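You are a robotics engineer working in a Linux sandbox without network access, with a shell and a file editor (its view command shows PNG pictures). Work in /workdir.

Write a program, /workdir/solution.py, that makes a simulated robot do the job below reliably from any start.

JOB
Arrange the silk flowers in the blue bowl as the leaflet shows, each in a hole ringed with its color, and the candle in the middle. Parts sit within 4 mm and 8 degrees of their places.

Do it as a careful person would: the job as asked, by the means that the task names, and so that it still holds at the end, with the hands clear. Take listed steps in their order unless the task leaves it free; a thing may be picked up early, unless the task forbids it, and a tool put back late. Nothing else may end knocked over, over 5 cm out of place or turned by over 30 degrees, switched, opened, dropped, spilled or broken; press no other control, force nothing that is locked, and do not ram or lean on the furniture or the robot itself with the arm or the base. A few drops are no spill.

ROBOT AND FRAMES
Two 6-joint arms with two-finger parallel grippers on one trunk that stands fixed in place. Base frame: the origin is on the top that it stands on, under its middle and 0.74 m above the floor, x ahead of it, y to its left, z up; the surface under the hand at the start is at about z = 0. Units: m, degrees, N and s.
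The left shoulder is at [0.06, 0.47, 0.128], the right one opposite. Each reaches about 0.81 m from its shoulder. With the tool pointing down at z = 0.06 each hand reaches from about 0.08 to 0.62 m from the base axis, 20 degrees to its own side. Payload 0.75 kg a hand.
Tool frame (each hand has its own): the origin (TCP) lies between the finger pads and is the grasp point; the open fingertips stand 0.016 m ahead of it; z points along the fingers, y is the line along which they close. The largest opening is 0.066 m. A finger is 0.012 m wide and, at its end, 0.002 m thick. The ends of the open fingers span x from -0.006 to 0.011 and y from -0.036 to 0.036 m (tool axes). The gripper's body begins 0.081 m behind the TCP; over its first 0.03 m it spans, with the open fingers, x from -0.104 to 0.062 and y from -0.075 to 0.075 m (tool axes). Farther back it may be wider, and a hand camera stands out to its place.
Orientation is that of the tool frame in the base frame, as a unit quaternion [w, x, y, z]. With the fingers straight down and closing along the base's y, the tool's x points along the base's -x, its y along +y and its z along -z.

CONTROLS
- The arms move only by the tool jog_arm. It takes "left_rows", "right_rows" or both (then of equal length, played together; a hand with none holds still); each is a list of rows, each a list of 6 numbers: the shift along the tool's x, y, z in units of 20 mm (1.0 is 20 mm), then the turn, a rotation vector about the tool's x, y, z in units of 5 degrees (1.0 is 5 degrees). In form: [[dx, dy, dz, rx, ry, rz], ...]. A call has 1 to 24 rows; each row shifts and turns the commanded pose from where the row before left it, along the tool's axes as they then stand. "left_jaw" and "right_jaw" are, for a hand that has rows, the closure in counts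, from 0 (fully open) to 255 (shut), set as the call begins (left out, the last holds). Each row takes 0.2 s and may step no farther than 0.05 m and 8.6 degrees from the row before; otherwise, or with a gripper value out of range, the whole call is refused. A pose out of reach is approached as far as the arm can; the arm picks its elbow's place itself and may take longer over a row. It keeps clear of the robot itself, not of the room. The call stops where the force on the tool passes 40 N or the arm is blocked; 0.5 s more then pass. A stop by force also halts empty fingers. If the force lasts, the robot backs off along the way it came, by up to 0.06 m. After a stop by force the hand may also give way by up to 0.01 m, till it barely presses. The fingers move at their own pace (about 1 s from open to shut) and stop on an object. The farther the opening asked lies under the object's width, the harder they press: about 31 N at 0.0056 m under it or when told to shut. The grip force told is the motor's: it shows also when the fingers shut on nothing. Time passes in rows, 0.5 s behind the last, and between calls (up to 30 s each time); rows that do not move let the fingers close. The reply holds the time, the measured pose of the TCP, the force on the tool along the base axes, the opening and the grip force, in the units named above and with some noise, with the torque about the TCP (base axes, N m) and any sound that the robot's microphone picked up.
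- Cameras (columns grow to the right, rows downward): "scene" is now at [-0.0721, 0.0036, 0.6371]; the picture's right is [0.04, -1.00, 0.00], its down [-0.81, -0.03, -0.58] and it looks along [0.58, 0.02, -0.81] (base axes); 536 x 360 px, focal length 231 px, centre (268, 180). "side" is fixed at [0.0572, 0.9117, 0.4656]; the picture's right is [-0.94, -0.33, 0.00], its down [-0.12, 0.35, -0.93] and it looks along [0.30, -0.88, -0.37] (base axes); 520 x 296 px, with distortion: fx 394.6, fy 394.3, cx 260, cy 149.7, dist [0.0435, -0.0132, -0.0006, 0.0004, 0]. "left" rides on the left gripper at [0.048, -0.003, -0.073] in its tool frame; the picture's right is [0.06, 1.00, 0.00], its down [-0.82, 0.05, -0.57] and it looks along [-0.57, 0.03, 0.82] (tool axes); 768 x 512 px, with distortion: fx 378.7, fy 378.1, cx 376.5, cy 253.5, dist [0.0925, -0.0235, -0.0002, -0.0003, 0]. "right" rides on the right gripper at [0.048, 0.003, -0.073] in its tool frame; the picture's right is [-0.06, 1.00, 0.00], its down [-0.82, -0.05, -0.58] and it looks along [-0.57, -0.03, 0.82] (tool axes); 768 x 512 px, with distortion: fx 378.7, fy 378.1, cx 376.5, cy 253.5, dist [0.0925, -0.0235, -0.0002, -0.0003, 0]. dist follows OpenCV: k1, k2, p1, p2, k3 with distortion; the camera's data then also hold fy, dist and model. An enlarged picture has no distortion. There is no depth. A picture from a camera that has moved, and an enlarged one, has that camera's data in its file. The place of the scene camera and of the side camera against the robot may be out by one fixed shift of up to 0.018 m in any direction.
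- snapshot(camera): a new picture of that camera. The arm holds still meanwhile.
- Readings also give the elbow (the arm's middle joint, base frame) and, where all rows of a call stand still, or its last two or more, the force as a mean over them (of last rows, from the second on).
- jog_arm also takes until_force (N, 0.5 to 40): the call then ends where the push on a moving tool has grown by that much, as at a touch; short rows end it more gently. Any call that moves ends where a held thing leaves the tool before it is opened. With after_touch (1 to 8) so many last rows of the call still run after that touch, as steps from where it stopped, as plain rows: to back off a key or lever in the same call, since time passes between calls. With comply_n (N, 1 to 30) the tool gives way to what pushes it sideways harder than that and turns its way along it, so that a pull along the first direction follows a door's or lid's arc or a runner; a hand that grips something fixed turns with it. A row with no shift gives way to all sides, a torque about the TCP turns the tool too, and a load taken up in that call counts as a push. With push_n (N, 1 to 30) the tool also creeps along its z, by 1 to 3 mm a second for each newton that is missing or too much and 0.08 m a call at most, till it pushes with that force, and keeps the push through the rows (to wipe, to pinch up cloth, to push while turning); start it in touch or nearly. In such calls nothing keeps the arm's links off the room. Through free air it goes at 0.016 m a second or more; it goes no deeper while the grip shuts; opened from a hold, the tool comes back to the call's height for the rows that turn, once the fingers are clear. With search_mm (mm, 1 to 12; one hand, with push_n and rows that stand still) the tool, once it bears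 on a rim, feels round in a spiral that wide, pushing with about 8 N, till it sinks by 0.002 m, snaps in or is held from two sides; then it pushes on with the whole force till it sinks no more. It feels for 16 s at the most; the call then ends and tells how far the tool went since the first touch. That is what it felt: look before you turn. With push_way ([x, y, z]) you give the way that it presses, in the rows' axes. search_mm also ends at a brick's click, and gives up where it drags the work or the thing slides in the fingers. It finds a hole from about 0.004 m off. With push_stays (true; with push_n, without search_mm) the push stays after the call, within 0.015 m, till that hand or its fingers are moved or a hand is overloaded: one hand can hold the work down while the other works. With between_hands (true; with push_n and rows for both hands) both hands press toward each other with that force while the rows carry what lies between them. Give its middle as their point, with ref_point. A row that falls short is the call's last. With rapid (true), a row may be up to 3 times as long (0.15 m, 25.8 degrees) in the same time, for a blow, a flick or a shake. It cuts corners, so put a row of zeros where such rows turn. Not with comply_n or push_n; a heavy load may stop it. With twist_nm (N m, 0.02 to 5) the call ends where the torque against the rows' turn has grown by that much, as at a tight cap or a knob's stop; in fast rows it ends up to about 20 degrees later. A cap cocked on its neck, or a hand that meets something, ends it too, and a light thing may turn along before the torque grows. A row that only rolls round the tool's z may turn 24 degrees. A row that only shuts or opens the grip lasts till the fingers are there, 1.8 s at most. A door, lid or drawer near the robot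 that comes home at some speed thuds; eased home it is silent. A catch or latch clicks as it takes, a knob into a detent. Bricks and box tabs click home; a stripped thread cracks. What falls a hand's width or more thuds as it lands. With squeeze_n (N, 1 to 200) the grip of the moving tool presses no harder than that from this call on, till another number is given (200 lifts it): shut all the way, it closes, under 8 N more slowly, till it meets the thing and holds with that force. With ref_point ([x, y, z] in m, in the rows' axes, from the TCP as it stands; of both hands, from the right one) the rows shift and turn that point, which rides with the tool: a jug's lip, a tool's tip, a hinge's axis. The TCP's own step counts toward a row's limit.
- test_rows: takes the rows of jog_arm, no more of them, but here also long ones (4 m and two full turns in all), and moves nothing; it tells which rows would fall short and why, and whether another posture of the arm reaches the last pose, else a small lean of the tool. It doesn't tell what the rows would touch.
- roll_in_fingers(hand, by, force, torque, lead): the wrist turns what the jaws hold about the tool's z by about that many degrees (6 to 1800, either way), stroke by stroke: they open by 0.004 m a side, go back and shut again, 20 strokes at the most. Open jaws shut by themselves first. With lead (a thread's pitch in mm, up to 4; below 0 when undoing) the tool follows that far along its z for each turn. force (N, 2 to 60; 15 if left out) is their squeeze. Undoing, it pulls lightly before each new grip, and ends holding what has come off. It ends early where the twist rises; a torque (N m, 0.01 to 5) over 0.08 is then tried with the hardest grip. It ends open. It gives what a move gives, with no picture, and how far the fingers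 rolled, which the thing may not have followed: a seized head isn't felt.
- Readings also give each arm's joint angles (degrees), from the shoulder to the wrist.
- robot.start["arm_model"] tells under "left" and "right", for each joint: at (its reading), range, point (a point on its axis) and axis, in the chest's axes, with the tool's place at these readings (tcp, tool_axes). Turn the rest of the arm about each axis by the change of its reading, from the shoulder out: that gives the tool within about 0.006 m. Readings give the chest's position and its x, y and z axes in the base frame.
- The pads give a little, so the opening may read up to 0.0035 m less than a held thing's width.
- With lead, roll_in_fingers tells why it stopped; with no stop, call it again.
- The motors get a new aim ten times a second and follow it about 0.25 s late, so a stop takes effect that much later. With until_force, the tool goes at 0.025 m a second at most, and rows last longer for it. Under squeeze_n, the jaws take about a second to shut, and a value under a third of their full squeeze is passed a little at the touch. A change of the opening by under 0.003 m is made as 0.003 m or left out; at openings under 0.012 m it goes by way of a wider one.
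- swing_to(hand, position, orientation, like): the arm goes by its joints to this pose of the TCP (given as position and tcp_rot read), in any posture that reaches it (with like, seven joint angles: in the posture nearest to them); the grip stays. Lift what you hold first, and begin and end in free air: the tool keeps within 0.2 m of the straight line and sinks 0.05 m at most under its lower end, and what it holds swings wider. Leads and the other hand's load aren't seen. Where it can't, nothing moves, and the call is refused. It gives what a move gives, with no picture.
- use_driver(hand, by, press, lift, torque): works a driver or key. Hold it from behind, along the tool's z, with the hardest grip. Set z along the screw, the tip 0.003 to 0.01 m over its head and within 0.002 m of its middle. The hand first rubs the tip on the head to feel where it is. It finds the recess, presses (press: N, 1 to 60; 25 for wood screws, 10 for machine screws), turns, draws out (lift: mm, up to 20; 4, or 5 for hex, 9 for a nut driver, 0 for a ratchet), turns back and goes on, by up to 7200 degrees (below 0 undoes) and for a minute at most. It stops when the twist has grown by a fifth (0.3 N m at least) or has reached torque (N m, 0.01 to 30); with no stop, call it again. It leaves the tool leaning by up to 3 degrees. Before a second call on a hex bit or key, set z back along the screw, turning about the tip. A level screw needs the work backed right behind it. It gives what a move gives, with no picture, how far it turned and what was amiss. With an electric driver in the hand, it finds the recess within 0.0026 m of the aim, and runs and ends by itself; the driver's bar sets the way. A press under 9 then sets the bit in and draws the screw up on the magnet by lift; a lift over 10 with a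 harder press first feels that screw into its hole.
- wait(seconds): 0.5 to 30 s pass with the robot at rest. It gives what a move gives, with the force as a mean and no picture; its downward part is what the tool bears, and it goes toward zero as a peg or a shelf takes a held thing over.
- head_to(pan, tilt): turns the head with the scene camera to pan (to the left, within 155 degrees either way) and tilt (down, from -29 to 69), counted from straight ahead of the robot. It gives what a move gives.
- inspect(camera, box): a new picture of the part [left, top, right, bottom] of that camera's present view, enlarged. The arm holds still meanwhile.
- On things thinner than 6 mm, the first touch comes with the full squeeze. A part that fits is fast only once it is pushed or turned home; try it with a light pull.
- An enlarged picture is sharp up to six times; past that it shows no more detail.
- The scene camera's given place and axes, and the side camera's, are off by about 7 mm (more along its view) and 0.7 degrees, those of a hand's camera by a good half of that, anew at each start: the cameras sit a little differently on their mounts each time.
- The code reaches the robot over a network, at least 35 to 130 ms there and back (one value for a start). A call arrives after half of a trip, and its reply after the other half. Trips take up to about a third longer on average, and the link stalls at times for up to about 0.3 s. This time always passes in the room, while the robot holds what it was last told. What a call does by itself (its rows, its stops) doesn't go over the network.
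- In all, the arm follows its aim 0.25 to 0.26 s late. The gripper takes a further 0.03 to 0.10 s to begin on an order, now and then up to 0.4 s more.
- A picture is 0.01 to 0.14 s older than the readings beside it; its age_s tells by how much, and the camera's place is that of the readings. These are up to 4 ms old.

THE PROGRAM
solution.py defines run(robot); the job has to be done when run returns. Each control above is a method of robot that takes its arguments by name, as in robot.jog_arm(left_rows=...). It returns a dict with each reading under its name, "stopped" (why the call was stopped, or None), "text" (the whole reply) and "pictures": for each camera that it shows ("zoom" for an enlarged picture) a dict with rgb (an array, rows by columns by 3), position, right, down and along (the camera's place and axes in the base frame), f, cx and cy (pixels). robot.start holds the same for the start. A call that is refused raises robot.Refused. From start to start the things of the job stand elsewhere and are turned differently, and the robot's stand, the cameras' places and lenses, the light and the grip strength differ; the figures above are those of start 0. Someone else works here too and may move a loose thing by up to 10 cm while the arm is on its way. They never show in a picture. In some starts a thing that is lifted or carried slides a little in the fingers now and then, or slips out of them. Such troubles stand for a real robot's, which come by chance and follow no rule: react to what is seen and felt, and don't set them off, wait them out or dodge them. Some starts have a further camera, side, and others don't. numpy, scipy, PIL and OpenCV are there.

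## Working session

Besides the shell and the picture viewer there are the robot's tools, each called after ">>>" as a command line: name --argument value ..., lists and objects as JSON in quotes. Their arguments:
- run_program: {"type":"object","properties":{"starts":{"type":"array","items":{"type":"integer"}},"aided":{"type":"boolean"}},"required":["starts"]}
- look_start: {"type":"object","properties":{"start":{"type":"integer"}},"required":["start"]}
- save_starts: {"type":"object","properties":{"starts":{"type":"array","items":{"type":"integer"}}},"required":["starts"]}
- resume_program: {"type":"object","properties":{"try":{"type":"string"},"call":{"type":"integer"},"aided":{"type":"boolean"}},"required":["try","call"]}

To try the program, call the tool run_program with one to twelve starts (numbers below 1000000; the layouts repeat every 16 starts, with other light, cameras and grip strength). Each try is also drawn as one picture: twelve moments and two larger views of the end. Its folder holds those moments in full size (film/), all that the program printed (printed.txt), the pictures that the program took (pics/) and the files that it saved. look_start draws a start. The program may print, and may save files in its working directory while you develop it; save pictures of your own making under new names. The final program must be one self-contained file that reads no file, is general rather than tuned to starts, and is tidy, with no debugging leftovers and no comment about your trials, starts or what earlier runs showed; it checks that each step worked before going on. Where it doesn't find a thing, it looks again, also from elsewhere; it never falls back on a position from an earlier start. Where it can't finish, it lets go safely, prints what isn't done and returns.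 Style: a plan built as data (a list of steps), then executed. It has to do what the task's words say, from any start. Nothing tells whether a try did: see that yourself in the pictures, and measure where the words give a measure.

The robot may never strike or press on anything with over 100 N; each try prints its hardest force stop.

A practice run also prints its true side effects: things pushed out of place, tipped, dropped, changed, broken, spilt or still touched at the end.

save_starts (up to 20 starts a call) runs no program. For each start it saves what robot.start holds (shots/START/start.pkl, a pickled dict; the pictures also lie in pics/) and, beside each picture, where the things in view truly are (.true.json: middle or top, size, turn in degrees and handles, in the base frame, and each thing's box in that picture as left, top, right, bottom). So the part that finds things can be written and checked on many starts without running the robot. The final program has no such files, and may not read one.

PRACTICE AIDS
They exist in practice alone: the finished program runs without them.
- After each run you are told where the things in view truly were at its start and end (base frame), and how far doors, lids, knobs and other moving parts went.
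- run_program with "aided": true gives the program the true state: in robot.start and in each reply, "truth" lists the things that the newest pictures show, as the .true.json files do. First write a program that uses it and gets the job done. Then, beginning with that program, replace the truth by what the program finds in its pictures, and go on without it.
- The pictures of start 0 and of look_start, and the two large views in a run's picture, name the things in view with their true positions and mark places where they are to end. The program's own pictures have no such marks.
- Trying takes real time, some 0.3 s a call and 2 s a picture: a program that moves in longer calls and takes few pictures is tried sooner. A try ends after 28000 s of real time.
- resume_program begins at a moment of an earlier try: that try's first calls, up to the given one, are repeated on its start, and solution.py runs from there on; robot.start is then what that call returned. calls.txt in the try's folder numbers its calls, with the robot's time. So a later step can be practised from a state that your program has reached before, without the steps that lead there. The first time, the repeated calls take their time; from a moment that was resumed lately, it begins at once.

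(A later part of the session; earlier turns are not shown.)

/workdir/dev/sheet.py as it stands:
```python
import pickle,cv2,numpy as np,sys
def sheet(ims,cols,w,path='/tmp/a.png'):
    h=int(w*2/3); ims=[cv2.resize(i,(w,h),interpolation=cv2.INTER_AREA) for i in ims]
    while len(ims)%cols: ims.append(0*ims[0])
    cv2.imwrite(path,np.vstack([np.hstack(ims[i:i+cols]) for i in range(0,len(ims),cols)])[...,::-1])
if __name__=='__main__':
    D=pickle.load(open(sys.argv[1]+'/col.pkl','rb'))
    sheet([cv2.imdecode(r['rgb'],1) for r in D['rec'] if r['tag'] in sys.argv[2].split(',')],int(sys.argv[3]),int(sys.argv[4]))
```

```bash
cd /workdir/dev; cat s2_sight.py; cat s3_find.py
```

```text
# ---------------------------------------------------------------- cameras and their calibration

def given_frame(picture):
    return pose(np.array([picture["right"], picture["down"], picture["along"]]).T, picture["position"])


def tones(rgb):
    """Red over green, green over blue and brightness, all as logarithms."""
    red, green, blue = np.moveaxis(np.log(cv2.GaussianBlur(rgb.astype(np.float32), (0, 0), 0.7) + 6), -1, 0)
    return np.stack([red - green, green - blue, (red + green + blue) / 3], -1)


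def table_tone(rgb):
    tone = tones(rgb)
    return np.median(tone[np.all((tone > (0.22, 0.2, 3.7)) & (tone < (0.65, 0.6, 5.2)), -1)], 0)


def ramp(values, none, full):
    return np.clip((values - none) / (full - none), 0, 1)


# Each colour is the least of its conditions on the tones, which are counted from those of the table's wood.
COLOURS = {
    "green": lambda a, b, light: (ramp(a, -0.22, -0.48), ramp(b - a, 0.2, 0.5)),
    "red": lambda a, b, light: (ramp(a - b, 0.45, 0.8),),
    "yellow": lambda a, b, light: (ramp(b, 0.28, 0.42), ramp(a, -0.42, -0.3), ramp(light, -0.9, -0.5)),
    "white": lambda a, b, light: (ramp(abs(a + b + 0.68), 0.38, 0.18), ramp(abs(b - a), 0.2, 0.1), ramp(light, -0.9, -0.5)),
    "ivory": lambda a, b, light: (ramp(abs(a + 0.3), 0.18, 0.1), ramp(b, 0.15, 0.05), ramp(light, 0.0, 0.3)),
    "pine": lambda a, b, light: (ramp(b - a + light / 4, 0.07, 0.14), ramp(a, -0.28, -0.22), ramp(abs(b - 0.04), 0.2, 0.14)),
    "blue": lambda a, b, light: (ramp(a + b, -0.85, -1.05),),
}


class Camera:
    def __init__(self, robot, name, arm=None):
        self.robot, self.name, self.arm = robot, name, arm
        self.error = np.zeros(6)    # true mount against the given one
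        picture = robot.start["pictures"][name]
        self.mount = inverse(arm.read_pose) @ given_frame(picture) if arm else None
        self.half_field = 0.44 * np.array(picture["rgb"].shape[1::-1]) / picture["f"]
        self.table_tone = table_tone(picture["rgb"])

    def locate(self, given, offset=None, error=None):
        """True frames of the camera for the frames that the robot gave."""
        if self.arm:
            q = self.arm.backward(given @ inverse(self.mount))
            given = self.arm.forward(q + (self.arm.offset if offset is None else offset)) @ self.mount
        return given @ nudge(self.error if error is None else error)

    def snapshot(self, blockers):
        return View(self, self.robot.snapshot(camera=self.name)["pictures"][self.name], blockers)

    def enlarge(self, whole, points, blockers):
        """Enlarged picture of that part of the whole view in which the points lie."""
        pixels = whole.project(points)[0]
        half = whole.size / 2 * np.clip((np.ptp(pixels, axis=0) / whole.size).max(), 1 / 6, 1)
        middle = np.clip((pixels.max(0) + pixels.min(0)) / 2, half, whole.size - half)
        box = np.r_[middle - half, middle + half].round(1).tolist()
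        return View(self, self.robot.inspect(camera=self.name, box=box)["pictures"]["zoom"], blockers)


class View:
    """A picture, the place that it was taken from and the solids that block parts of it."""

    def __init__(self, camera, picture, blockers):
        self.camera, self.rgb, self.given, self.blockers = camera, picture["rgb"], given_frame(picture), blockers
        self.size = np.array(self.rgb.shape[1::-1])
        self.focal = np.array([picture["f"], picture.get("fy", picture["f"])])
        self.centre = np.array([picture["cx"], picture["cy"]]) - 0.5
        self.bend = picture.get("dist", (0.0, 0.0))[:2]
        self.frame = camera.locate(self.given)
        self.maps = {}

    @property
    def eye(self):
        return self.frame[:3, 3]

    def seen_from(self, frame):
        """The same view with the camera's place counted in that frame."""
        view = copy(self)
        view.free_depth, view.frame = self.free_depth, inverse(frame) @ self.frame
        return view

    def stretch(self, flat):
        square = flat[..., :1] ** 2 + flat[..., 1:] ** 2
        return 1 + square * (self.bend[0] + square * self.bend[1])

    def project(self, points):
        """Pixels and depths of the points."""
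        local = (points - self.eye) @ self.frame[:3, :3]
        flat = np.clip(local[..., :2] / np.maximum(local[..., 2:], 1e-4), -1.5, 1.5)
        return flat * self.stretch(flat) * self.focal + self.centre, local[..., 2]

    def sample(self, image, points):
        """Values of the image at the points, zero outside it, and the depths of the points."""
        pixels, depths = self.project(points)
        rows = np.resize(pixels.astype(np.float32), (depths.size // 1024 + 1, 1024, 2))
        values = cv2.remap(image, rows, None, cv2.INTER_LINEAR).reshape((-1,) + image.shape[2:])
        return values[:depths.size].reshape(depths.shape + image.shape[2:]), depths

    @cached_property
    def tones(self):
        return np.moveaxis(tones(self.rgb) - self.camera.table_tone, -1, 0)

    @cached_property
    def free_depth(self):
        """How deep the camera sees at each pixel."""
        columns, rows = np.meshgrid(*[np.arange(1.5, n, 4) for n in self.size])
        bent = (np.stack([columns, rows], -1) - self.centre) / self.focal
        flat = bent / self.stretch(bent / self.stretch(bent))
        rays = unit(np.dstack([flat, np.ones(rows.shape)]))
        depth = ranges(self.eye, rays @ self.frame[:3, :3].T, self.blockers) * rays[..., 2]
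        return cv2.resize(depth.astype(np.float32), self.size, interpolation=cv2.INTER_NEAREST)

    def colour(self, name, points, spot=0.0):
        """How much of the colour each point shows, and whether it is in sight.

        With a spot size, how much more of the colour there is round the point than further off.
        """
        if (name, spot) not in self.maps:
            image = np.min(COLOURS[name](*self.tones), 0)
            if spot:
                blur = spot * self.focal[0] * 0.85 / self.eye[2]
                image = cv2.GaussianBlur(image, (0, 0), blur) - cv2.blur(image, (int(9 * blur) | 1,) * 2)
            self.maps[name, spot] = np.dstack([image, self.free_depth])
        values, depths = self.sample(self.maps[name, spot], points)
        return values[..., 0], (depths > 0.02) & (depths < values[..., 1] + 0.004)


def plane(frame, half, step):
    """Square raster in the frame's x-y plane, rows along y."""
    line = np.arange(-round(half / step), round(half / step) + 1) * step
    x, y = np.meshgrid(line, line)
    return apply(frame, np.stack([x, y, 0 * x], -1))


RING_PLACES = np.array([hole.frame()[:3, 3] for hole in RINGED_HOLES])
RING_REDNESS = np.array([{MUM: -1, ROSE: 1, TULIP: 0}[hole.kind] for hole in RINGED_HOLES])


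def ring_maps(view, frame, half, step):
    """How much each place on the frame's plane looks like the middle of a ring, and how red that ring is."""
    rgb = view.sample(view.rgb.astype(np.float32), plane(frame, half + 0.011, step))[0] + 15
    redness = np.log(rgb[..., 0] / rgb[..., 1])
    radius = norm(plane(pose(), 0.011, step))
    ring = (np.clip((radius - RING_INNER) / step + 0.5, 0, 1) * np.clip((RING_OUTER - radius) / step + 0.5, 0, 1)).astype(np.float32)
    mask = ((radius > 0.004) & (radius < 0.0108)).astype(np.float32)
    match = np.nan_to_num(cv2.matchTemplate(redness, ring, cv2.TM_CCOEFF_NORMED, mask=mask), posinf=0, neginf=0)
    return np.where(np.abs(match) > 1, 0, match), cv2.matchTemplate(redness, ring / ring.sum(), cv2.TM_CCORR)


def match_rings(view, frog, reach, turn):
    """Score and places of the ring pattern that fits best within that reach and turn (degrees) of the frog."""
    step, spare = 0.001, 50
    match, redness = ring_maps(view, frog, reach + spare * step, step)
    match = cv2.dilate(match, np.ones((3, 3)))
    maps = {sign: match + 0.2 * sign * np.clip(redness, 0, 0.8) * (match > 0.4) for sign in (-1, 0, 1)}
    size, best = len(match) - 2 * spare, (-np.inf, None)
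    for angle, scale in zip(*grid(np.radians(np.arange(-turn, turn + 1, 2)), (0.94, 0.97, 1.0, 1.03, 1.06))):
        places = RING_PLACES @ rot_z(angle).T * scale
        cells = np.round(places[:, :2] / step).astype(int) + spare
        total = sum(maps[sign][y:y + size, x:x + size] for (x, y), sign in zip(cells, RING_REDNESS))
        row, column = np.unravel_index(total.argmax(), total.shape)
        if total[row, column] > best[0]:
            best = total[row, column], apply(frog, places + (np.array([column, row, size // 2]) - size // 2) * step)
    return best


@dataclass(eq=False)
class Sighting:
    """The rings that a view shows: their numbers and the rays to them in the camera's frame."""
    view: View
    rings: np.ndarray
    rays: np.ndarray

    def misses(self, camera_frame, frog):
        local = apply(inverse(camera_frame) @ frog, RING_PLACES[self.rings])
        return (local - self.rays * local[:, 2:])[:, :2].ravel()

    def miss(self, frog):
        return np.sqrt(np.mean(self.misses(self.view.frame, frog) ** 2))


def sight_rings(view, frog, reach, turn):
    step, rings, rays = 0.00025, [], []
    for number, place in enumerate(match_rings(view, frog, reach, turn)[1]):
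        frame = pose(frog[:3, :3], place)
        match = ring_maps(view, frame, 0.003, step)[0]
        row, column = np.unravel_index(match.argmax(), match.shape)
        if match.max() > 0.6 and 0 < min(row, column) and max(row, column) < len(match) - 1:
            peak = [at + (a - c) / (2 * (a - 2 * b + c) - 1e-9) for at, (a, b, c) in
                    ((column, match[row, column - 1:column + 2]), (row, match[row - 1:row + 2, column]))]
            local = apply(inverse(view.frame) @ frame, [np.r_[np.array(peak) - len(match) // 2, 0] * step])[0]
            rings.append(number)
            rays.append(local / local[2])
    return Sighting(view, np.array(rings, int), np.reshape(rays, (-1, 3)))


RING_NOISE = 0.0003
FLAT_SPREAD = np.array([0.05, 0.05, 0.0005, 0.002, 0.002, 0.5])    # how well a frog that stands on something is known


def fit_frog(sightings, frog, spread=FLAT_SPREAD):
    """Frame of the frog that fits the sightings, and the number of rings that agree with it."""
    def misses(x):
        return np.concatenate([s.misses(s.view.frame, frog @ nudge(x * spread)) for s in sightings]) / RING_NOISE

    x = least_squares(lambda x: np.r_[misses(x), x], np.zeros(6), loss="soft_l1").x
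    return frog @ nudge(x * spread), int(np.sum(norm(misses(x).reshape(-1, 2)) < 4))


def levelled(frog, height):
    return pose(rot_z(np.arctan2(frog[1, 0], frog[0, 0])), [frog[0, 3], frog[1, 3], height])


@dataclass
class Stand:
    """The frog standing level at one place, and the sightings of it there."""
    height: float
    frog: np.ndarray
    sightings: list


def calibrate(cameras, stands):
    """Fits the joint offsets, the camera mounts and the frog's frames to all sightings."""
    hand_spread, head_spread = np.r_[np.full(6, 0.03), np.full(3, 0.003), np.full(3, 0.006)], np.full(12, 0.011)
    spread = np.concatenate([hand_spread if c.arm else head_spread for c in cameras] + [FLAT_SPREAD] * len(stands))
    seen = [[(n, s) for n, stand in enumerate(stands) for s in stand.sightings if s.view.camera is c] for c in cameras]
    guesses = [levelled(stand.frog, stand.height) for stand in stands]

    def split(x):
        errors, moves = np.split(x * spread, [12 * len(cameras)])
        return errors.reshape(-1, 2, 6), [guess @ nudge(move) for guess, move in zip(guesses, moves.reshape(-1, 6))]

    def misses(x):
        errors, frogs = split(x)
        out = [x * RING_NOISE]
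        for camera, error, pairs in zip(cameras, errors, seen):
            frames = camera.locate(np.reshape([s.view.given for _, s in pairs], (-1, 4, 4)), *error)
            out += [s.misses(frame, frogs[n]) for frame, (n, s) in zip(frames, pairs)]
        return np.concatenate(out) / RING_NOISE

    errors, frogs = split(least_squares(misses, np.zeros(len(spread))).x)
    for camera, (offset, error), pairs in zip(cameras, errors, seen):
        camera.error = error
        if camera.arm:
            camera.arm.offset = offset
        for _, sighting in pairs:
            sighting.view.frame = camera.locate(sighting.view.given)
    for stand, frog in zip(stands, frogs):
        stand.frog = frog
    miss, stand, worst = max(((s.miss(stand.frog), stand, s) for stand in stands for s in stand.sightings), key=lambda m: m[0])
    if miss > 4 * RING_NOISE:
        stand.sightings.remove(worst)
        calibrate(cameras, stands)


# ---------------------------------------------------------------- finding things in the pictures

def contrast(view, colour, inside, outside, either=False):
    """Evidence for edges of a coloured thing, and the most that it could be in this view.

    Each edge has some points that should show the colour and some that should not (or either of which should not).
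    """
    values, seen = view.colour(colour, np.stack(np.broadcast_arrays(*inside, *outside)))
    clear = 1 - (np.min if either else np.max)(values[len(inside):], 0)
    return np.sum(seen.all(0) * (values[:len(inside)].mean(0) - 0.35) * clear, -1), 0.65 * seen.all(0).sum(-1)


def climb(score, spread, rounds=12, count=140):
    """The small change, of about that spread, with the best score (cross-entropy search)."""
    best, scatter = np.zeros(len(spread)), np.diag(spread)
    for _ in range(rounds):
        trials = best + RNG.normal(size=(count, len(spread))) @ scatter.T
        trials[0] = best
        elite = trials[np.argsort(score(trials))[-count // 8:]]
        scatter = np.linalg.cholesky(0.7 * (elite - best).T @ (elite - best) / len(elite) + 0.2 * scatter @ scatter.T)
        best = elite.mean(0)
    return best


@dataclass
class Outline:
    """Edge of a thing that stands on the table: points on it, and the ways out of the thing from there."""
    colour: str
    edge: np.ndarray
    outward: np.ndarray
    solid_below: bool = True

    def evidence(self, views, frames, margin):
        inside, outside = (apply(frames, self.edge + self.outward * m) for m in (-margin, margin))
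        outside = [outside, outside * (1, 1, 0)] if self.solid_below else [outside]
        return np.sum([contrast(view, self.colour, [inside], outside, either=True) for view in views], 0)

    def refine(self, views, frame):
        """The frame that fits best near the given one, and how well it fits (0 to 1)."""
        def frames(x):
            return frame @ pose(rot_z(x[..., 2]), x * (1, 1, 0))

        frame = frames(climb(lambda x: sum(self.evidence(views, frames(x), m)[0] for m in (0.003, 0.007)), (0.006, 0.006, 0.05), 8))
        score, most = self.evidence(views, frame, 0.007)
        return frame, score / max(most, 0.4 * len(self.edge))

    def search(self, view, turns, taken=()):
        """The best fit on the whole table, away from the solids that are taken."""
        x, y = grid(*[np.arange(low, high, 0.008) for low, high in zip(TABLE_LOW, TABLE_HIGH)])
        places = np.stack([x, y, 0 * x], -1)
        middles = places + UP * self.edge[:, 2].min()
        places = places[(view.colour(self.colour, middles + 0.005 * UP)[0] > 0.3) & (gaps(middles, taken) > 0.025)]
        if not len(places):
            return pose(), 0.0
        frames = pose(rot_z(np.radians(turns))[:, None], places).reshape(-1, 4, 4)
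        scores = np.concatenate([self.evidence([view], part, 0.011)[0] for part in np.array_split(frames, len(turns))])
        return self.refine([view], frames[scores.argmax()])


def round_outline(colour, radius, height, solid_below):
    outward = direction(np.arange(24) * np.pi / 12)
    return Outline(colour, outward * radius + UP * height, outward, solid_below)


def holder_outline(length):
    sides = [((x * length, y * HOLDER_WIDTH / 2), (0, y)) for x in np.linspace(-0.45, 0.45, round(length / 0.02)) for y in (-1, 1)]
    ends = [((x * length / 2, y), (x, 0)) for y in np.linspace(-0.018, 0.018, 5) for x in (-1, 1)]
    return Outline("pine", *[np.c_[part, np.full(len(part), z)] for part, z in zip(zip(*sides + ends), (HOLDER_HEIGHT, 0))])


def leaflet_outline():
    lower = [((0, y * LEAFLET_WIDTH, 0), (0, 0, -1)) for y in np.linspace(-0.47, 0.47, 20)]
    sides = [((0, y * LEAFLET_WIDTH / 2, z), (0, y, 0)) for z in np.linspace(0.01, 0.08, 5) for y in (-1, 1)]
    return Outline("white", *[np.array(part) @ rot_y(LEAFLET_LEAN).T for part in zip(*lower + sides)], False)


BOWL_OUTLINE = round_outline("blue", 0.063, BOWL_HEIGHT, False)
COLLAR_OUTLINE = round_outline("green", 0.078, BOWL_HEIGHT, False)
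FROG_OUTLINE = round_outline("green", FROG_RADIUS, FROG_HEIGHT, True)
HOLDER_OUTLINES = {length: holder_outline(length) for length in HOLDER_LENGTHS}
LEAFLET_OUTLINE = leaflet_outline()
RECESS_RADIUS = 0.0563    # where the dark wall of the bowl's recess meets its light chamfer


def find_holders(view, taken):
    holders = []
    while True:
        fits = [(*outline.search(view, np.arange(0, 180, 7.5), taken + holders), length) for length, outline in HOLDER_OUTLINES.items()]
        frame, fit, length = max(fits, key=lambda f: f[1] * f[2] ** 0.3)
        if fit < 0.65:
            return holders
        holders.append(Box(frame @ shift(z=HOLDER_HEIGHT / 2), (length, HOLDER_WIDTH, HOLDER_HEIGHT)))


def refine_holder(views, holder):
    frame = HOLDER_OUTLINES[2 * holder.half[0]].refine(views, holder.frame @ shift(z=-HOLDER_HEIGHT / 2))[0]
    return Box(frame @ shift(z=HOLDER_HEIGHT / 2), 2 * holder.half)


def fit_recess(views, bowl):
    """Middle of the edge of the bowl's recess, and how clearly the edge shows (0 to 1)."""
    outward, middle = direction(np.arange(60) * np.pi / 30), np.r_[bowl, BOWL_HEIGHT]

    def score(x, margin):
        points = (middle + x)[..., None, None, :] + outward[:, None] * (RECESS_RADIUS + np.array([[-margin], [margin]]))
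        lights = np.array([view.sample(view.tones[2], points)[0] for view in views])
        return np.clip((lights[..., 1] - lights[..., 0]) / 0.3, -0.5, 1).mean((0, -1))

    rough = np.stack(grid(*[np.arange(-0.014, 0.015, 0.002)] * 2, (-0.006, -0.003, 0, 0.003, 0.006)), -1)
    middle = middle + rough[score(rough, 0.0017).argmax()]
    middle = middle + climb(lambda x: score(x, 0.0007) + score(x, 0.0014), (0.001, 0.001, 0.002))
    return middle, score(np.zeros(3), 0.0014)


def stick_evidence(views, kind, tips, axes):
    """Evidence for parts of that kind at those places: [stem, lower end, head] by [found, most]."""
    stations = np.linspace(0.005, kind.bare, 20)[:, None]
    radius = np.interp(stations, (0, kind.length), (kind.stem_radius, min(kind.stem_radius, kind.head_radius)))
    margin = np.tile([[0.0014], [0.003]], (10, 1))
    ring_x, ring_y = direction(np.arange(16) * np.pi / 8).T[:2, :, None]
    tips, axes, total = tips[..., None, :], axes[..., None, :], 0
    for view in views:
        sight = unit(tips + axes * kind.head / 2 - view.eye)
        across = unit(np.cross(axes, sight))
        along = np.cross(sight, across)
        sine = np.sum(axes * along, -1, keepdims=True)
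        cosine = np.sqrt(np.maximum(1 - sine ** 2, 0))
        stem = [[tips + axes * stations + across * side * (radius + m) for side in (-1, 1)] for m in (-margin, margin)]
        end = tips + across * np.linspace(-0.4, 0.4, 6)[:, None] * kind.stem_radius - along * 0.8 * kind.stem_radius * cosine
        if kind is CANDLE:
            head = [[tips + axes * (kind.length + m) + across * ring_x[:6] * 0.001] for m in (-0.008, 0.004)]
        else:
            rim = across * ring_x * kind.head_radius + along * ring_y * np.hypot(kind.head_half * sine, kind.head_radius * cosine)
            head = [[tips + axes * kind.head + rim * scale] for scale in (0.7, 1.3)]
        total = total + np.array([contrast(view, kind.stem_colour, *stem),
                                  contrast(view, kind.stem_colour, [end + along * margin[:6]], [end - along * margin[:6]]),
                                  contrast(view, kind.head_colour, *head)])
    return total


def resting_score(kind, tips, axes):
    """Favours a part that lies on the table over one that is propped up, and bars one that goes through it."""
    low_end, high_end = tips[..., 2] - kind.stem_radius, tips[..., 2] + axes[..., 2] * kind.head - kind.head_radius
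    sunk = np.maximum(-0.006 - np.minimum(low_end, high_end), 0)
    return sum(2.5 / (1 + (end / 0.006) ** 2) for end in (low_end, high_end)) - 2000 * sunk


def grounded(stick):
    """The part with the ends that seem to hover just over the table brought most of the way down."""
    kind, ends = stick.kind, np.array([stick.tip, stick.head])
    over = ends[:, 2] - kind.stem_radius - (0, kind.head * np.sin(np.radians(kind.lying_slope)) - 0.001)
    if over[1] > 0.013:
        return stick
    ends[:, 2] -= 0.75 * over * (over > 0) * (over < 0.013)
    axis = unit(ends[1] - ends[0])
    return replace(stick, tip=ends[1] - axis * kind.head, axis=axis)


def refine_stick(views, stick, prior=resting_score, spread=0.004):
    """The part as it fits the views best, near where it is thought to be."""
    kind, frame = stick.kind, stick.frame()

    def place(x):
        tips = stick.tip + x[..., :3] @ frame[:3, :3].T
        return tips, unit(stick.head + x[..., [3, 4, 2]] @ frame[:3, :3].T - tips)

    def score(x):
        return stick_evidence(views, kind, *place(x))[:, 0].sum(0) + prior(kind, *place(x))

    best = climb(score, np.full(5, spread))
    found, most = stick_evidence(views, kind, *place(best)).T
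    return Stick(kind, *place(best), score(best), found / np.maximum(most, (8, 2, 4)))


def head_shows(view, stick):
    """Whether the part's head shows where it should; None if this view can't tell."""
    kind = stick.kind
    points = corners(stick.head, 0.35 * kind.head_radius)
    values, seen = view.colour(kind.head_colour, points + unit(view.eye - points) * 0.032)
    log('    shows', view.camera.name, kind.name, values.mean().round(2), seen.mean(), angle_between(view.eye - stick.head, stick.axis).round())  #DEV
    if seen.mean() < 0.7:
        return None
    if values[seen].mean() > 0.3:
        return True
    into_dark_cup = kind is TULIP and angle_between(view.eye - stick.head, stick.axis) < 40
    return None if into_dark_cup else False


def views_of(views, points, share=0.3):
    return [view for view in views if view.colour("green", np.asarray(points))[1].mean() >= share]


def head_spots(views, kind, solids, low, high):
    """Points at which the views agree on a spot of the head's colour, the clearest first."""
    levels = np.r_[kind.head_radius, np.arange(0.034, 0.06 if kind is CANDLE else 0.17, 0.012)]
    points = np.stack(np.meshgrid(*[np.arange(a, b, 0.007) for a, b in zip(low, high)], levels, indexing="ij"), -1)
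    votes = 0.1 * (levels == levels[0]) - 2 * points[..., 2]
    for view in views:
        values, seen = view.colour(kind.head_colour, points, 0.4 * kind.head_radius)
        votes += seen * (values - 0.15)
    peaks = (votes == maximum_filter(votes, 5)) & (votes > 0.2)
    spots = points[peaks][np.argsort(-votes[peaks])]
    return spots[gaps(spots, solids) > 0.003]


def sticks_through(views, kind, spot):
    """The likeliest one or two places of a part whose head (of the candle: any piece) is at the spot."""
    bearing, rise, at = grid(np.radians(np.arange(0, 360, 4)), np.radians(np.r_[kind.lying_slope, np.arange(-86, 91, 8)]),
                             np.linspace(0.01, 0.18, 12) if kind is CANDLE else [kind.head])
    axes = direction(bearing, rise)
    tips = spot - axes * at[:, None]
    keep = (tips[:, 2] > -0.008) & (tips[:, 2] + axes[:, 2] * kind.head > -0.004)
    tips, axes = tips[keep], axes[keep]
    points = tips[:, None] + axes[:, None] * np.linspace(0.004, kind.length if kind is CANDLE else kind.head - 0.03, 10)[:, None]
    scores = 0.3 * resting_score(kind, tips, axes).clip(0)
    for view in views:
        values, seen = view.colour(kind.stem_colour, points, 0.003)
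        scores += np.sum(seen * (np.minimum(values, 0.4) - 0.12), -1)
    first = scores.argmax()
    second = np.where(angle_between(axes, axes[first]) > 25, scores, -np.inf).argmax()
    return [Stick(kind, tips[n], axes[n]) for n in (first, second) if n == first or scores[n] > 0.6 * scores[first]]


def standing_guess(views, kind, holders):
    """The likeliest place of a part that stands in one of the holders."""
    tips = np.vstack([apply(h.frame, np.stack(grid(np.arange(-h.half[0], h.half[0], 0.003), (-0.006, 0, 0.006), (0,)), -1))
                      for h in holders]) * (1, 1, 0) + 0.007 * UP
    return Stick(kind, tips[stick_evidence(views, kind, tips, UP + 0 * tips)[:, 0].sum(0).argmax()], UP)


def standing_score(kind, tips, axes):
    """Favours a part that stands upright in a holder."""
    return 5 - 0.05 * angle_between(axes, UP) ** 2 - ((tips[..., 2] - 0.007) / 0.003) ** 2


def find_sticks(views, kind, table, count, low=TABLE_LOW, high=TABLE_HIGH, hint=None):
    """Up to so many loose parts of that kind between the corners low and high, the surest first."""
    solids, found = table.fixed_solids() + ROBOT_SOLIDS, []

    def consider(guesses, prior):
        near = views_of(views, guesses[0].at(np.linspace(0, kind.length, 10)), 0.1)
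        if near:
            stick = max((refine_stick(near, guess, prior) for guess in guesses), key=lambda s: s.score)
            balls = stick.balls()
            support = np.minimum(balls[:, 2], gaps(balls[:, :3], solids)) - balls[:, 3]
            placed = any(norm(stick.head - other.head) < 0.02 for other in table.placed())
            stem_hidden = prior is standing_score and kind is not CANDLE and stick.fit[2] > 0.7
            if (stick.plausible or stem_hidden) and support.min() < 0.012 and not placed:
                found.append(stick)

    if count and table.holders:
        consider([standing_guess(views, kind, table.holders)], standing_score)
    if count and not (found and kind is CANDLE):
        if hint:
            consider([hint], resting_score)
        tried = []
        for spot in head_spots(views, kind, solids, low, high)[:count + 5]:
            if all(norm(spot - other) > 0.02 for other in tried):
                before = len(found)
                consider(sticks_through(views, kind, spot), resting_score)
                tried += [stick.head for stick in found[before:]]
    kept = []
    for stick in sorted(found, key=lambda s: -s.score):
        if all(norm(stick.head - other.head) > 0.025 and norm(stick.tip - other.tip) > 0.008 for other in kept):
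            kept.append(stick)
    return kept[:count]
```

```bash
cd /workdir/dev; cat show.sh; cat pics.py; ls ../runs | tail -14; for s in 59 45 32; do echo == $s; grep -n "STOPPED\|SETBACK\|SOUND\|SHORT" ../runs/021_start$s/dev.txt | cut -c1-220; done
```

```text
#!/bin/bash
# show.sh run from to
awk -v a=$2 -v b=$3 -F'[][|]' '$2>=a && $2<=b' /workdir/runs/$1/dev.txt | grep -v "${4:-path\|survey\|calibrated\|leaflet\|settle\| plan }" | sed 's/  */ /g' | cut -c1-150
import sys,glob,cv2,numpy as np
from sheet import sheet
# pics.py cols width run:n,n run:n
ims=[]
for a in sys.argv[3:]:
    r,ns=a.split(':')
    for n in ns.split(','):
        f=sorted(glob.glob(f'/workdir/runs/{r}/pics/*.png'),key=lambda p:abs(int(p.split('/')[-1].split('_')[0])-int(n)))[0]
        im=cv2.imread(f)[...,::-1].copy(); cv2.putText(im,f.split('/')[-1][:-4],(5,30),0,1,(0,255,255),2); ims.append(im)
sheet(ims,int(sys.argv[1]),int(sys.argv[2]))
020_start37
020_start44
021_start32
021_start34
021_start45
021_start51
021_start52
021_start53
021_start54
021_start55
021_start56
021_start57
021_start59
021_start63
== 59
420:[461|512|870s] SETBACK Setback('the fingers did not close on the yellow tulip') 
490:[511|570|956s] STOPPED stopped in row 1 (right hand): the force on the tool passed its limit at 52 N (the readings are from after the stop); the commanded pose is now the measured one
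492:[512|571|958s] SETBACK Setback('the fingers did not close on the yellow tulip') 
== 45
34:[48|57|91s] SETBACK Setback('the frog did not stay in sight at one place') 
490:[546|609|996s] STOPPED stopped in row 8 (left hand): the held thing left the tool; the commanded pose is now the measured one
491:[546|609|996s] SOUND heard: thud
492:[546|609|996s] SETBACK Setback('the left arm was stopped on its way (stopped in row 8 (left hand): the held thing left the tool; the commanded pose is now the measured one)') 
563:[595|666|1080s] STOPPED stopped in row 1 (right hand): the force on the tool passed its limit at 40 N (the readings are from after the stop); the commanded pose is now the measured one
596:[633|704|1159s] SETBACK Setback('the fingers did not close on the yellow tulip') 
== 32
341:[378|425|681s] STOPPED stopped in row 10 (right hand): the held thing left the tool; the commanded pose is now the measured one
342:[378|425|681s] SETBACK Setback('the right arm was stopped on its way (stopped in row 10 (right hand): the held thing left the tool; the commanded pose is now the measured one)') 
```

```bash
cd /workdir/dev; ./show.sh 021_start59 440 530 "path\|calibrated\|leaflet\|shows\|review"; sed -n '505,515p' ../runs/021_start59/calls.txt | cut -c1-260
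```

```text
[440|490|829s] advance 22 [-0.1 -0. 0.3] [-0.2 1.7 0.9] [ 0. 0.2 -0.2 0. 0.3 0. ] 0.3
[441|491|830s] advance 26 [-0. -0.8 -2.5] [-0.2 1.2 4.4] [ 0.1 0.1 -0.5 0. 0.2 -0.6] 3.8
[442|492|832s] advance 29 [ 0.2 -1.2 -5.4] [-0.1 1.8 5.7] [ 0.2 0. -0.7 -0.4 0.3 -0.7] 5.1
[442|492|832s] pushed 23.6 True [-0.1 1.8 5.7] 0.0234
[444|494|836s] seated yellow tulip 150 frog [0.4048 0.0663 0.0762]
[445|495|836s] STEP set yellow tulip 3 0
[445|495|836s] plan yellow tulip take [2.2] put [4.] both [[-inf]]
[450|500|847s] close tulip mid [ 0.205 -0.345 0.01 ] axis [0.04 1. 0.08] fit [1. 1. 0.99] score 48 ERR [ 0.7 0.5 -1.2] dtilt 0.4
[450|500|847s] plan yellow tulip take [2.5] put [4.] both [[-inf]]
[450|500|847s] errand right lean -90 at 0.12200000000000001 hole None [ 0.2075 -0.2763 0.0153]
[456|507|862s] approach [ 1.9 -1. 1.1] [-0.31 -0.61 0.3 -0.44 -0.47 -0.26] lag [ 0.24 -0.97 -0.17 0.03 0.2 0.26] way [-1.2 4.2 2. -2. -6.3 1.8] 0.5
[457|508|863s] approach [ 0.4 -0.2 0.1] [-0.16 0.04 -0.05 0.08 0.05 0.25] lag [ 0.36 -1. -0.13 -0.02 0.17 0.08] way [-1.2 4.2 2. -2. -6.3 1.8] 0.60000
[458|509|864s] approach [ 0.2 -0.3 0.7] [ 0.13 -0.22 0.02 -0.31 0.12 0.48] lag [ 0.29 -0.89 -0.14 0.13 0.11 -0.16] way [-1.2 4.2 2. -2. -6.3 1.8] -0.3
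[459|510|866s] at grasp [ 3.7 0.5 -5.1] [-7.6 -3.7 22.3]
[460|511|868s] grip 0.0125 0.0060125
[461|512|870s] SETBACK Setback('the fingers did not close on the yellow tulip') 
[461|512|870s] STEP set yellow tulip 3 1
[468|520|881s] track 3 [-0.0271 0.0447 0.0008] -0.0
[499|558|932s] survey tulip mid [ 0.214 -0.347 0.011] axis [-0.04 1. 0.09] fit [0.9 0.92 0.92] score 77
[499|558|932s] plan yellow tulip take [2.1] put [4.] both [[-inf]]
[503|562|942s] close tulip mid [ 0.214 -0.346 0.011] axis [-0.02 1. 0.07] fit [1. 0.81 0.98] score 47 ERR [-0.4 1.3 -0.5] dtilt 0.7
[503|562|942s] plan yellow tulip take [2.6] put [4.] both [[-inf]]
[503|562|942s] errand right lean 90 at 0.12200000000000001 hole None [ 0.2121 -0.2774 0.0156]
[507|566|951s] approach [-1.1 -1.5 -4. ] [-0.18 0.94 0.12 0.33 -0.17 -0.5 ] lag [ 0.18 -0.94 -0.12 -0.33 0.17 0.5 ] way [-2.1 4.9 1.7 -2.2 -6.8 1.8] 1
[508|567|952s] approach [ 0.6 -0.3 -0.1] [ 0.24 0.17 -0.02 -0.64 0.14 0.71] lag [ 0.01 -1.06 -0.11 0.12 0.07 -0.01] way [-2.1 4.9 1.7 -2.2 -6.8 1.8] 1
[509|568|953s] approach [-0.7 0.7 -0.1] [ 0.48 0.12 -0.03 -0.33 0.1 0.83] lag [-0.23 -1.12 -0.09 0.28 0.02 -0.42] way [-2.1 4.9 1.7 -2.2 -6.8 1.8] 1.7
[510|569|955s] at grasp [-2.2 -5.6 -6.7] [-10.6 -8.6 32.8]
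[511|570|956s] STOPPED stopped in row 1 (right hand): the force on the tool passed its limit at 52 N (the readings are from after the stop); the comma
[511|570|956s] grip 0.0246 0.0060125
[512|571|958s] SETBACK Setback('the fingers did not close on the yellow tulip') 
[512|571|958s] STEP set yellow tulip 3 2
[518|578|967s] track 3 [-0.0414 0.0395 0.0002] -0.0
505 948.9 s jog_arm
506 949.0 s snapshot
507 951.1 s jog_arm
508 952.1 s jog_arm
509 953.1 s jog_arm
510 955.4 s jog_arm
511 956.3 s jog_arm
512 958.1 s jog_arm
513 959.9 s jog_arm
514 963.7 s jog_arm
515 966.1 s jog_arm
```

```bash
cd /workdir/dev; ls ../runs/021_start59/pics | sed -n '95,135p' | tr '\n' ' '; python pics.py 2 800 021_start59:498,500,504,565
```

```text
131_right.json 131_right.png 134_right.json 134_right.png 136_right.json 136_right.png 138_right.json 138_right.png 142_right.json 142_right.png 144_zoom.json 144_zoom.png 146_scene.json 146_scene.png 147_zoom.json 147_zoom.png 148_zoom.json 148_zoom.png 149_zoom.json 149_zoom.png 150_zoom.json 150_zoom.png 151_zoom.json 151_zoom.png 152_zoom.json 152_zoom.png 153_zoom.json 153_zoom.png 155_left.json 155_left.png 159_left.json 159_left.png 162_left.json 162_left.png 167_left.json 167_left.png 172_right.json 172_right.png 174_right.json 174_right.png 176_right.json 
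```

View /tmp/a.png

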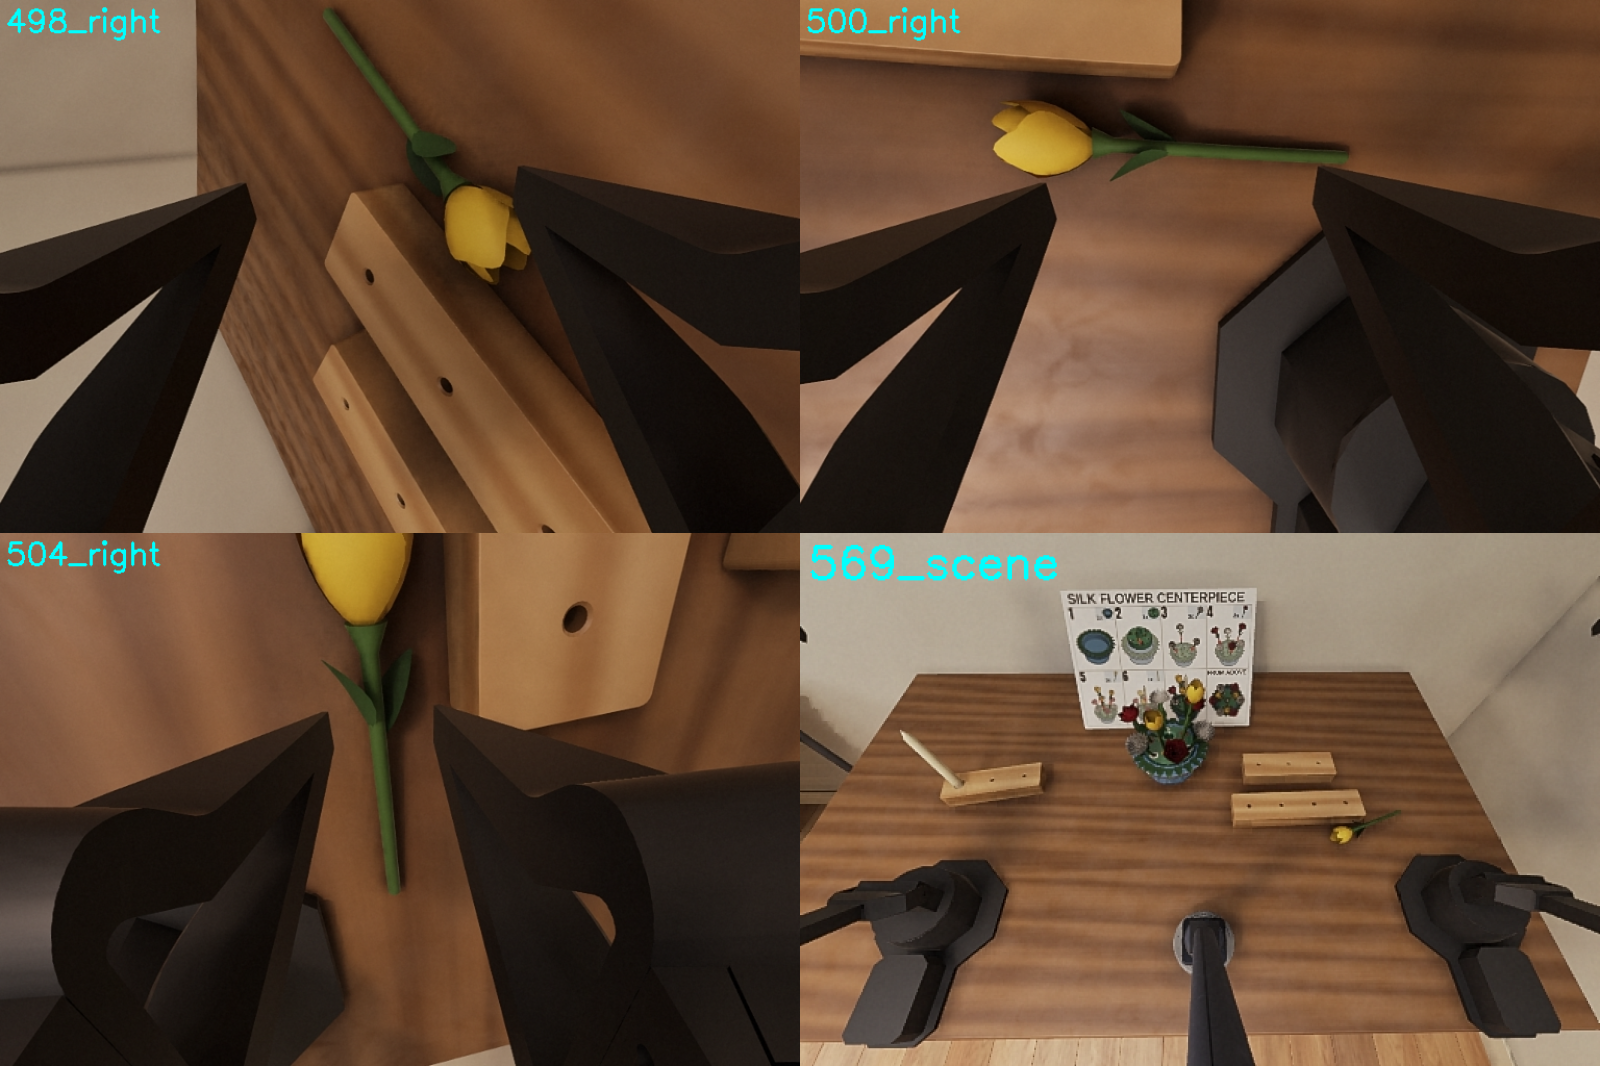

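```bash
cd /workdir/dev; ./show.sh 021_start45 525 650 "path\|calibrated\|leaflet\|shows\|review\|approach"
```

```text
[525|588|950s] advance -4 [ 0.5 -0.8 -0.7] [0.2 0.3 1.1] [-0. 0. -0.2 0.1 0.1 -0.1] 0.8
[526|589|951s] advance 2 [-0.1 -1.2 -6. ] [-0.6 -0.8 19.6] [-0. -0.7 -0.5 0.2 1.1 -0. ] 19.3
[528|591|955s] plan yellow tulip take [4.] put [4.] both [[8.0]]
[536|599|977s] close tulip mid [ 0.092 -0.203 0.012] axis [0.59 0.8 0.1 ] fit [0.99 0.99 0.98] score 50 ERR [-2.6 -0.9 0.6] dtilt -0.8
[536|599|977s] plan yellow tulip take [4.5] put [4.5] both [[9.0]]
[536|599|977s] errand left lean 45 at 0.158 hole 270 [ 0.1327 -0.1479 0.0167]
[543|606|989s] at grasp [ 2.9 -2.2 -3.4] [-1.5 4.8 -0.4]
[544|607|991s] grip 0.0238 0.023
[546|609|996s] STOPPED stopped in row 8 (left hand): the held thing left the tool; the commanded pose is now the measured one
[546|609|996s] SOUND heard: thud
[546|609|996s] SETBACK Setback('the left arm was stopped on its way (stopped in row 8 (left hand): the held thing left the tool; the commanded pose is
[546|609|996s] STEP set yellow tulip 3 1
[553|617|1009s] track 4 [ 0.0676 0.0611 -0.0082] 0.0
[583|654|1056s] survey tulip mid [ 0.227 -0.22 0.012] axis [0.09 0.99 0.07] fit [0.93 0.87 0.96] score 89
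[583|654|1056s] survey candl mid [0.359 0.411 0.104] axis [ 0.02 -0.03 1. ] fit [0.7 0. 0.99] score 31
[583|654|1056s] plan yellow tulip take [-inf] put [4.] both [[-inf]]
[587|658|1065s] close tulip mid [ 0.226 -0.221 0.011] axis [0.07 0.99 0.08] fit [0.99 0.99 0.97] score 53 ERR [-5.4 -0.2 1.1] dtilt -0.4
[587|658|1065s] plan yellow tulip take [-inf] put [4.] both [[-inf]]
[587|658|1065s] errand right lean 90 at 0.12200000000000001 hole None [ 0.2304 -0.153 0.0161]
[594|665|1079s] at grasp [-3. -1.1 -4.7] [-6.4 -4.6 13.9]
[595|666|1080s] STOPPED stopped in row 1 (right hand): the force on the tool passed its limit at 40 N (the readings are from after the stop); the comm
[595|666|1080s] grip 0.0085 0.0060125
[598|669|1088s] advance -90 [-1.2 -1.8 1.1] [-0.7 0. 1.3] [ 0.2 0.4 -0.3 0.2 0.1 -0.5] 3.0
[599|670|1090s] advance -70 [-1.7 -1.3 1.9] [0.5 0.7 0.5] [ 0.3 0.3 0. 0.2 -0.2 -0.5] 2.2
[600|671|1092s] advance -55 [-1.5 -0.8 0.9] [ 0.4 -0.8 0.4] [ 0.2 0.3 -0.2 0.3 0.3 -0.1] 2.1
[601|672|1094s] advance -40 [-0.3 -1. -0.4] [0. 1. 1.9] [ 0.2 0.1 -0.2 -0.1 0.2 0.5] 3.6
[602|673|1095s] advance -30 [ 0.3 -1.8 -0.7] [0.2 0.6 0.5] [ 0.2 0.2 -0.5 -0.1 0.3 0.3] 2.2
[603|674|1097s] advance -24 [-0.3 -0.9 0.6] [0.1 0.2 1.3] [ 0.2 0.2 -0.1 -0.1 -0. 0.3] 3.0
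[604|675|1098s] advance -18 [-0.4 -0.6 0.2] [-0.3 -0.1 0.4] [ 0.2 0.1 -0.1 -0.1 0. 0.3] 2.1
[605|676|1099s] advance -11 [-0.5 -0.2 0.3] [0. 0.7 2.3] [ 0.2 0.1 -0. -0.1 0. 0.2] 4.0
[606|677|1101s] advance -4 [-0.4 -0.2 0.2] [-0.6 1.3 0.7] [ 0.1 0. -0. -0.1 0. 0.2] 2.4
[607|678|1102s] advance 2 [-0.2 -0.2 -0.3] [0.2 0.4 1. ] [ 0.1 -0. -0.1 -0.1 0.1 0.2] 2.7
[608|679|1103s] advance 7 [-0.1 0.1 -0.4] [0. 1. 0.7] [ 0.1 -0.1 -0. -0.1 0.1 0.1] 2.4
[610|681|1107s] plan yellow tulip take [4.] put [4.] both [[7.9]]
[617|688|1124s] close tulip mid [ 0.234 -0.217 0.011] axis [-0.02 1. 0.08] fit [0.97 0.96 0.97] score 31 ERR [-4.2 2.4 0.6] dtilt -0.5
[617|688|1124s] plan yellow tulip take [-inf] put [4.5] both [[-inf]]
[624|695|1141s] close tulip mid [ 0.233 -0.218 0.012] axis [-0.01 1. 0.09] fit [0.99 1. 0.76] score 51 ERR [-4.8 1.1 2.1] dtilt -1.0
[624|695|1141s] plan yellow tulip take [-inf] put [4.] both [[-inf]]
[624|695|1141s] errand right lean 90 at 0.10400000000000001 hole None [ 0.2322 -0.1496 0.0165]
[631|702|1155s] at grasp [-0.9 -0.3 -1.7] [-0.1 0.2 1.2]
[632|703|1157s] grip 0.0117 0.0060125
[633|704|1159s] SETBACK Setback('the fingers did not close on the yellow tulip') 
[633|704|1159s] STEP set yellow tulip 3 2
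[639|711|1168s] track 4 [ 0.0467 0.0661 -0.0084] 0.0
```

```bash
cd /workdir/dev; for s in 32 34 45 51 52 53 54 55 56 57 63; do echo == $s; grep -n "STOPPED\|SETBACK\|SOUND\|SHORT" ../runs/021_start$s/dev.txt | grep -v "was stopped on its" | cut -c1-150; done; echo; ./show.sh 021_start32 362 380 "path\|calibrated\|leaflet\|review"
```

```text
== 32
341:[378|425|681s] STOPPED stopped in row 10 (right hand): the held thing left the tool; the commanded pose is now the measured one
== 34
== 45
34:[48|57|91s] SETBACK Setback('the frog did not stay in sight at one place') 
490:[546|609|996s] STOPPED stopped in row 8 (left hand): the held thing left the tool; the commanded pose is now the measured one
491:[546|609|996s] SOUND heard: thud
563:[595|666|1080s] STOPPED stopped in row 1 (right hand): the force on the tool passed its limit at 40 N (the readings are from after the stop); the 
596:[633|704|1159s] SETBACK Setback('the fingers did not close on the yellow tulip') 
== 51
71:[81|98|134s] SETBACK Setback('the frog does not come to rest in the bowl') 
== 52
== 53
183:[215|247|384s] SETBACK Setback('no loose white chrysanthemum is in sight') 
247:[252|292|442s] SETBACK Setback('no loose white chrysanthemum is in sight') 
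601:[591|666|1065s] STOPPED stopped in row 4 (right hand): the held thing left the tool; the commanded pose is now the measured one
== 54
71:[82|99|133s] SETBACK Setback('the frog does not come to rest in the bowl') 
126:[138|163|225s] SETBACK Setback('the frog does not come to rest in the bowl') 
333:[378|432|677s] SETBACK Setback('the fingers did not close on the white chrysanthemum') 
== 55
== 56
309:[343|384|627s] SETBACK Setback('the fingers did not close on the red rose') 
== 57
206:[240|275|464s] STOPPED stopped in row 16 (left hand): the held thing left the tool; the commanded pose is now the measured one
207:[240|275|464s] SOUND heard: thud
287:[292|336|557s] SETBACK Setback('the fingers did not close on the white chrysanthemum') 
624:[621|692|1184s] SOUND heard: thud
== 63
386:[423|471|780s] SOUND heard: thud
411:[448|499|822s] SETBACK Setback('the yellow tulip is not where it was seen') 
510:[527|589|969s] SETBACK Setback('no loose candle is in sight') 
567:[563|633|1032s] SETBACK Setback('no loose candle is in sight') 
640:[613|692|1127s] SETBACK Setback('the fingers did not close on the candle') 

[362|409|648s] seated red rose 180 frog [0.4258 0.1505 0.0742]
[363|410|648s] shows right red rose 0.93 1.0 35.0
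[363|410|648s] STEP set red rose 3 0
[363|410|648s] plan red rose take [2.1] put [4.] both [[5.5]]
[368|415|657s] close rose mid [ 0.513 -0.243 0.019] axis [-0.5 0.83 0.25] fit [1. 1. 1.] score 58 ERR [8.7 6.9 5.7] dtilt -3.7
[368|415|657s] plan red rose take [2.7] put [4.5] both [[6.5]]
[368|415|657s] errand right lean 60 at 0.103 hole 60 [ 0.4913 -0.2074 0.0238]
[372|419|670s] shows right red rose 1.0 1.0 79.0
[373|420|672s] approach [-0.9 1.8 -0.2] [ 0.1 0.34 -0.6 0.32 0.49 0.07] lag [-0.07 -1.56 0.2 -0.11 -0.18 0.01] way [-1.2 1.8 4.7 -2. -4.3 1.8] 0.6
[374|421|674s] approach [-0.1 -0.7 -0.8] [-0.06 -0.12 0.37 0.03 -0.28 -0.19] lag [-0.02 -1.48 -0.06 -0.13 0.02 0.14] way [-1.2 1.8 4.7 -2. -4.3 1.8] 0
[375|422|674s] approach [0.3 0.6 2.4] [-0.01 -0.19 -0.17 0.09 0.08 -0.04] lag [-0.02 -1.39 0.03 -0.17 -0.02 0.16] way [-1.2 1.8 4.7 -2. -4.3 1.8] 1.9
[376|423|676s] at grasp [-0.5 1.8 -8.4] [-1.1 0.1 8.2]
[377|424|678s] grip 0.0334 0.032
[378|425|681s] STOPPED stopped in row 10 (right hand): the held thing left the tool; the commanded pose is now the measured one
[378|425|681s] SETBACK Setback('the right arm was stopped on its way (stopped in row 10 (right hand): the held thing left the tool; the commanded pose
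[378|425|681s] STEP set red rose 3 1
```

```bash
cd /workdir/dev; ./show.sh 021_start54 360 380 "path\|calibrated\|leaflet\|review"; echo; ./show.sh 021_start56 325 345 "path\|calibrated\|leaflet\|review"
```

```text
[360|414|638s] seated white chrysanthemum 240 frog [0.2473 0.0494 0.0774]
[361|415|638s] shows right white chrysanthemum 1.0 1.0 64.0
[361|415|638s] STEP set white chrysanthemum 3 0
[361|415|638s] plan white chrysanthemum take [2.] put [4.] both [[6.0]]
[368|422|654s] close chrys mid [0.548 0.352 0.017] axis [-0.02 0.98 0.19] fit [0.89 0.66 0.73] score 41 ERR [8.5 4.9 1.3] dtilt 1.3
[368|422|654s] plan white chrysanthemum take [2.5] put [4.5] both [[7.0]]
[368|422|654s] errand left lean 45 at 0.102 hole 120 [0.5477 0.3937 0.0239]
[372|426|666s] shows left white chrysanthemum 0.69 1.0 58.0
[373|427|668s] approach [ -3.8 2.6 -12.9] [-0.22 1.25 0.42 -0.4 0.04 -0.21] lag [ 0.22 -1.25 -0.42 0.4 -0.04 0.21] way [ 1.2 -1.8 4.5 2. -4. -1.8] -1.
[374|428|669s] approach [-1.3 -0.2 -0.9] [ 0.03 0.11 0.04 -0.06 0.27 0.15] lag [ 0.2 -1.33 -0.45 0.44 -0.23 0.1 ] way [ 1.2 -1.8 4.5 2. -4. -1.8] -0.8
[375|429|670s] approach [ 0.6 -0.4 0.6] [-0.03 -0.17 0.22 0.22 -0.33 0.01] lag [ 0.22 -1.24 -0.56 0.33 -0.06 0.1 ] way [ 1.2 -1.8 4.5 2. -4. -1.8] -1.
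[376|430|672s] at grasp [ 1.3 1.2 -3.6] [ 4.7 -1. -0.5]
[377|431|674s] grip 0.0 0.036
[378|432|677s] SETBACK Setback('the fingers did not close on the white chrysanthemum') 
[378|432|677s] STEP set white chrysanthemum 3 1

[326|367|590s] seated red rose 60 frog [0.2323 0.1429 0.0777]
[327|368|590s] shows left red rose 1.0 1.0 79.0
[327|368|590s] STEP set red rose 3 0
[327|368|590s] plan red rose take [2.5] put [4.] both [[6.1]]
[334|375|607s] close rose mid [ 0.513 -0.106 0.015] axis [-0.34 -0.93 0.16] fit [0.92 0.91 1. ] score 55 ERR [ 3.7 -3.5 1.7] dtilt 1.9
[334|375|607s] plan red rose take [2.7] put [4.5] both [[6.6]]
[334|375|607s] errand right lean -45 at 0.103 hole 180 [ 0.4982 -0.1454 0.0214]
[337|378|615s] shows right red rose 0.65 1.0 24.0
[338|379|617s] approach [ -3.8 -4.5 -13.6] [-0.28 1.05 0.73 -0.05 0.05 -0.12] lag [ 0.28 -1.05 -0.73 0.05 -0.05 0.12] way [ 1.4 2.8 -1.6 2. -2.2 -1.8]
[339|380|619s] approach [-1.9 -0.3 -5.9] [ 0. 0.64 0.03 0.05 0.25 -0.09] lag [ 0.28 -1.5 -0.75 0.01 -0.23 0.19] way [ 1.4 2.8 -1.6 2. -2.2 -1.8] -1.7
[340|381|620s] approach [ 0.3 0.4 -1.3] [ 0.09 0.25 -0.28 -0.36 0.06 0.45] lag [ 0.23 -1.62 -0.61 0.19 -0.26 -0.04] way [ 1.4 2.8 -1.6 2. -2.2 -1.8] -
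[341|382|622s] at grasp [-5.9 -0.9 -2.8] [-1.8 -0.1 0.9]
[342|383|625s] grip 0.0 0.032
[343|384|627s] SETBACK Setback('the fingers did not close on the red rose') 
[343|384|627s] STEP set red rose 3 1
```

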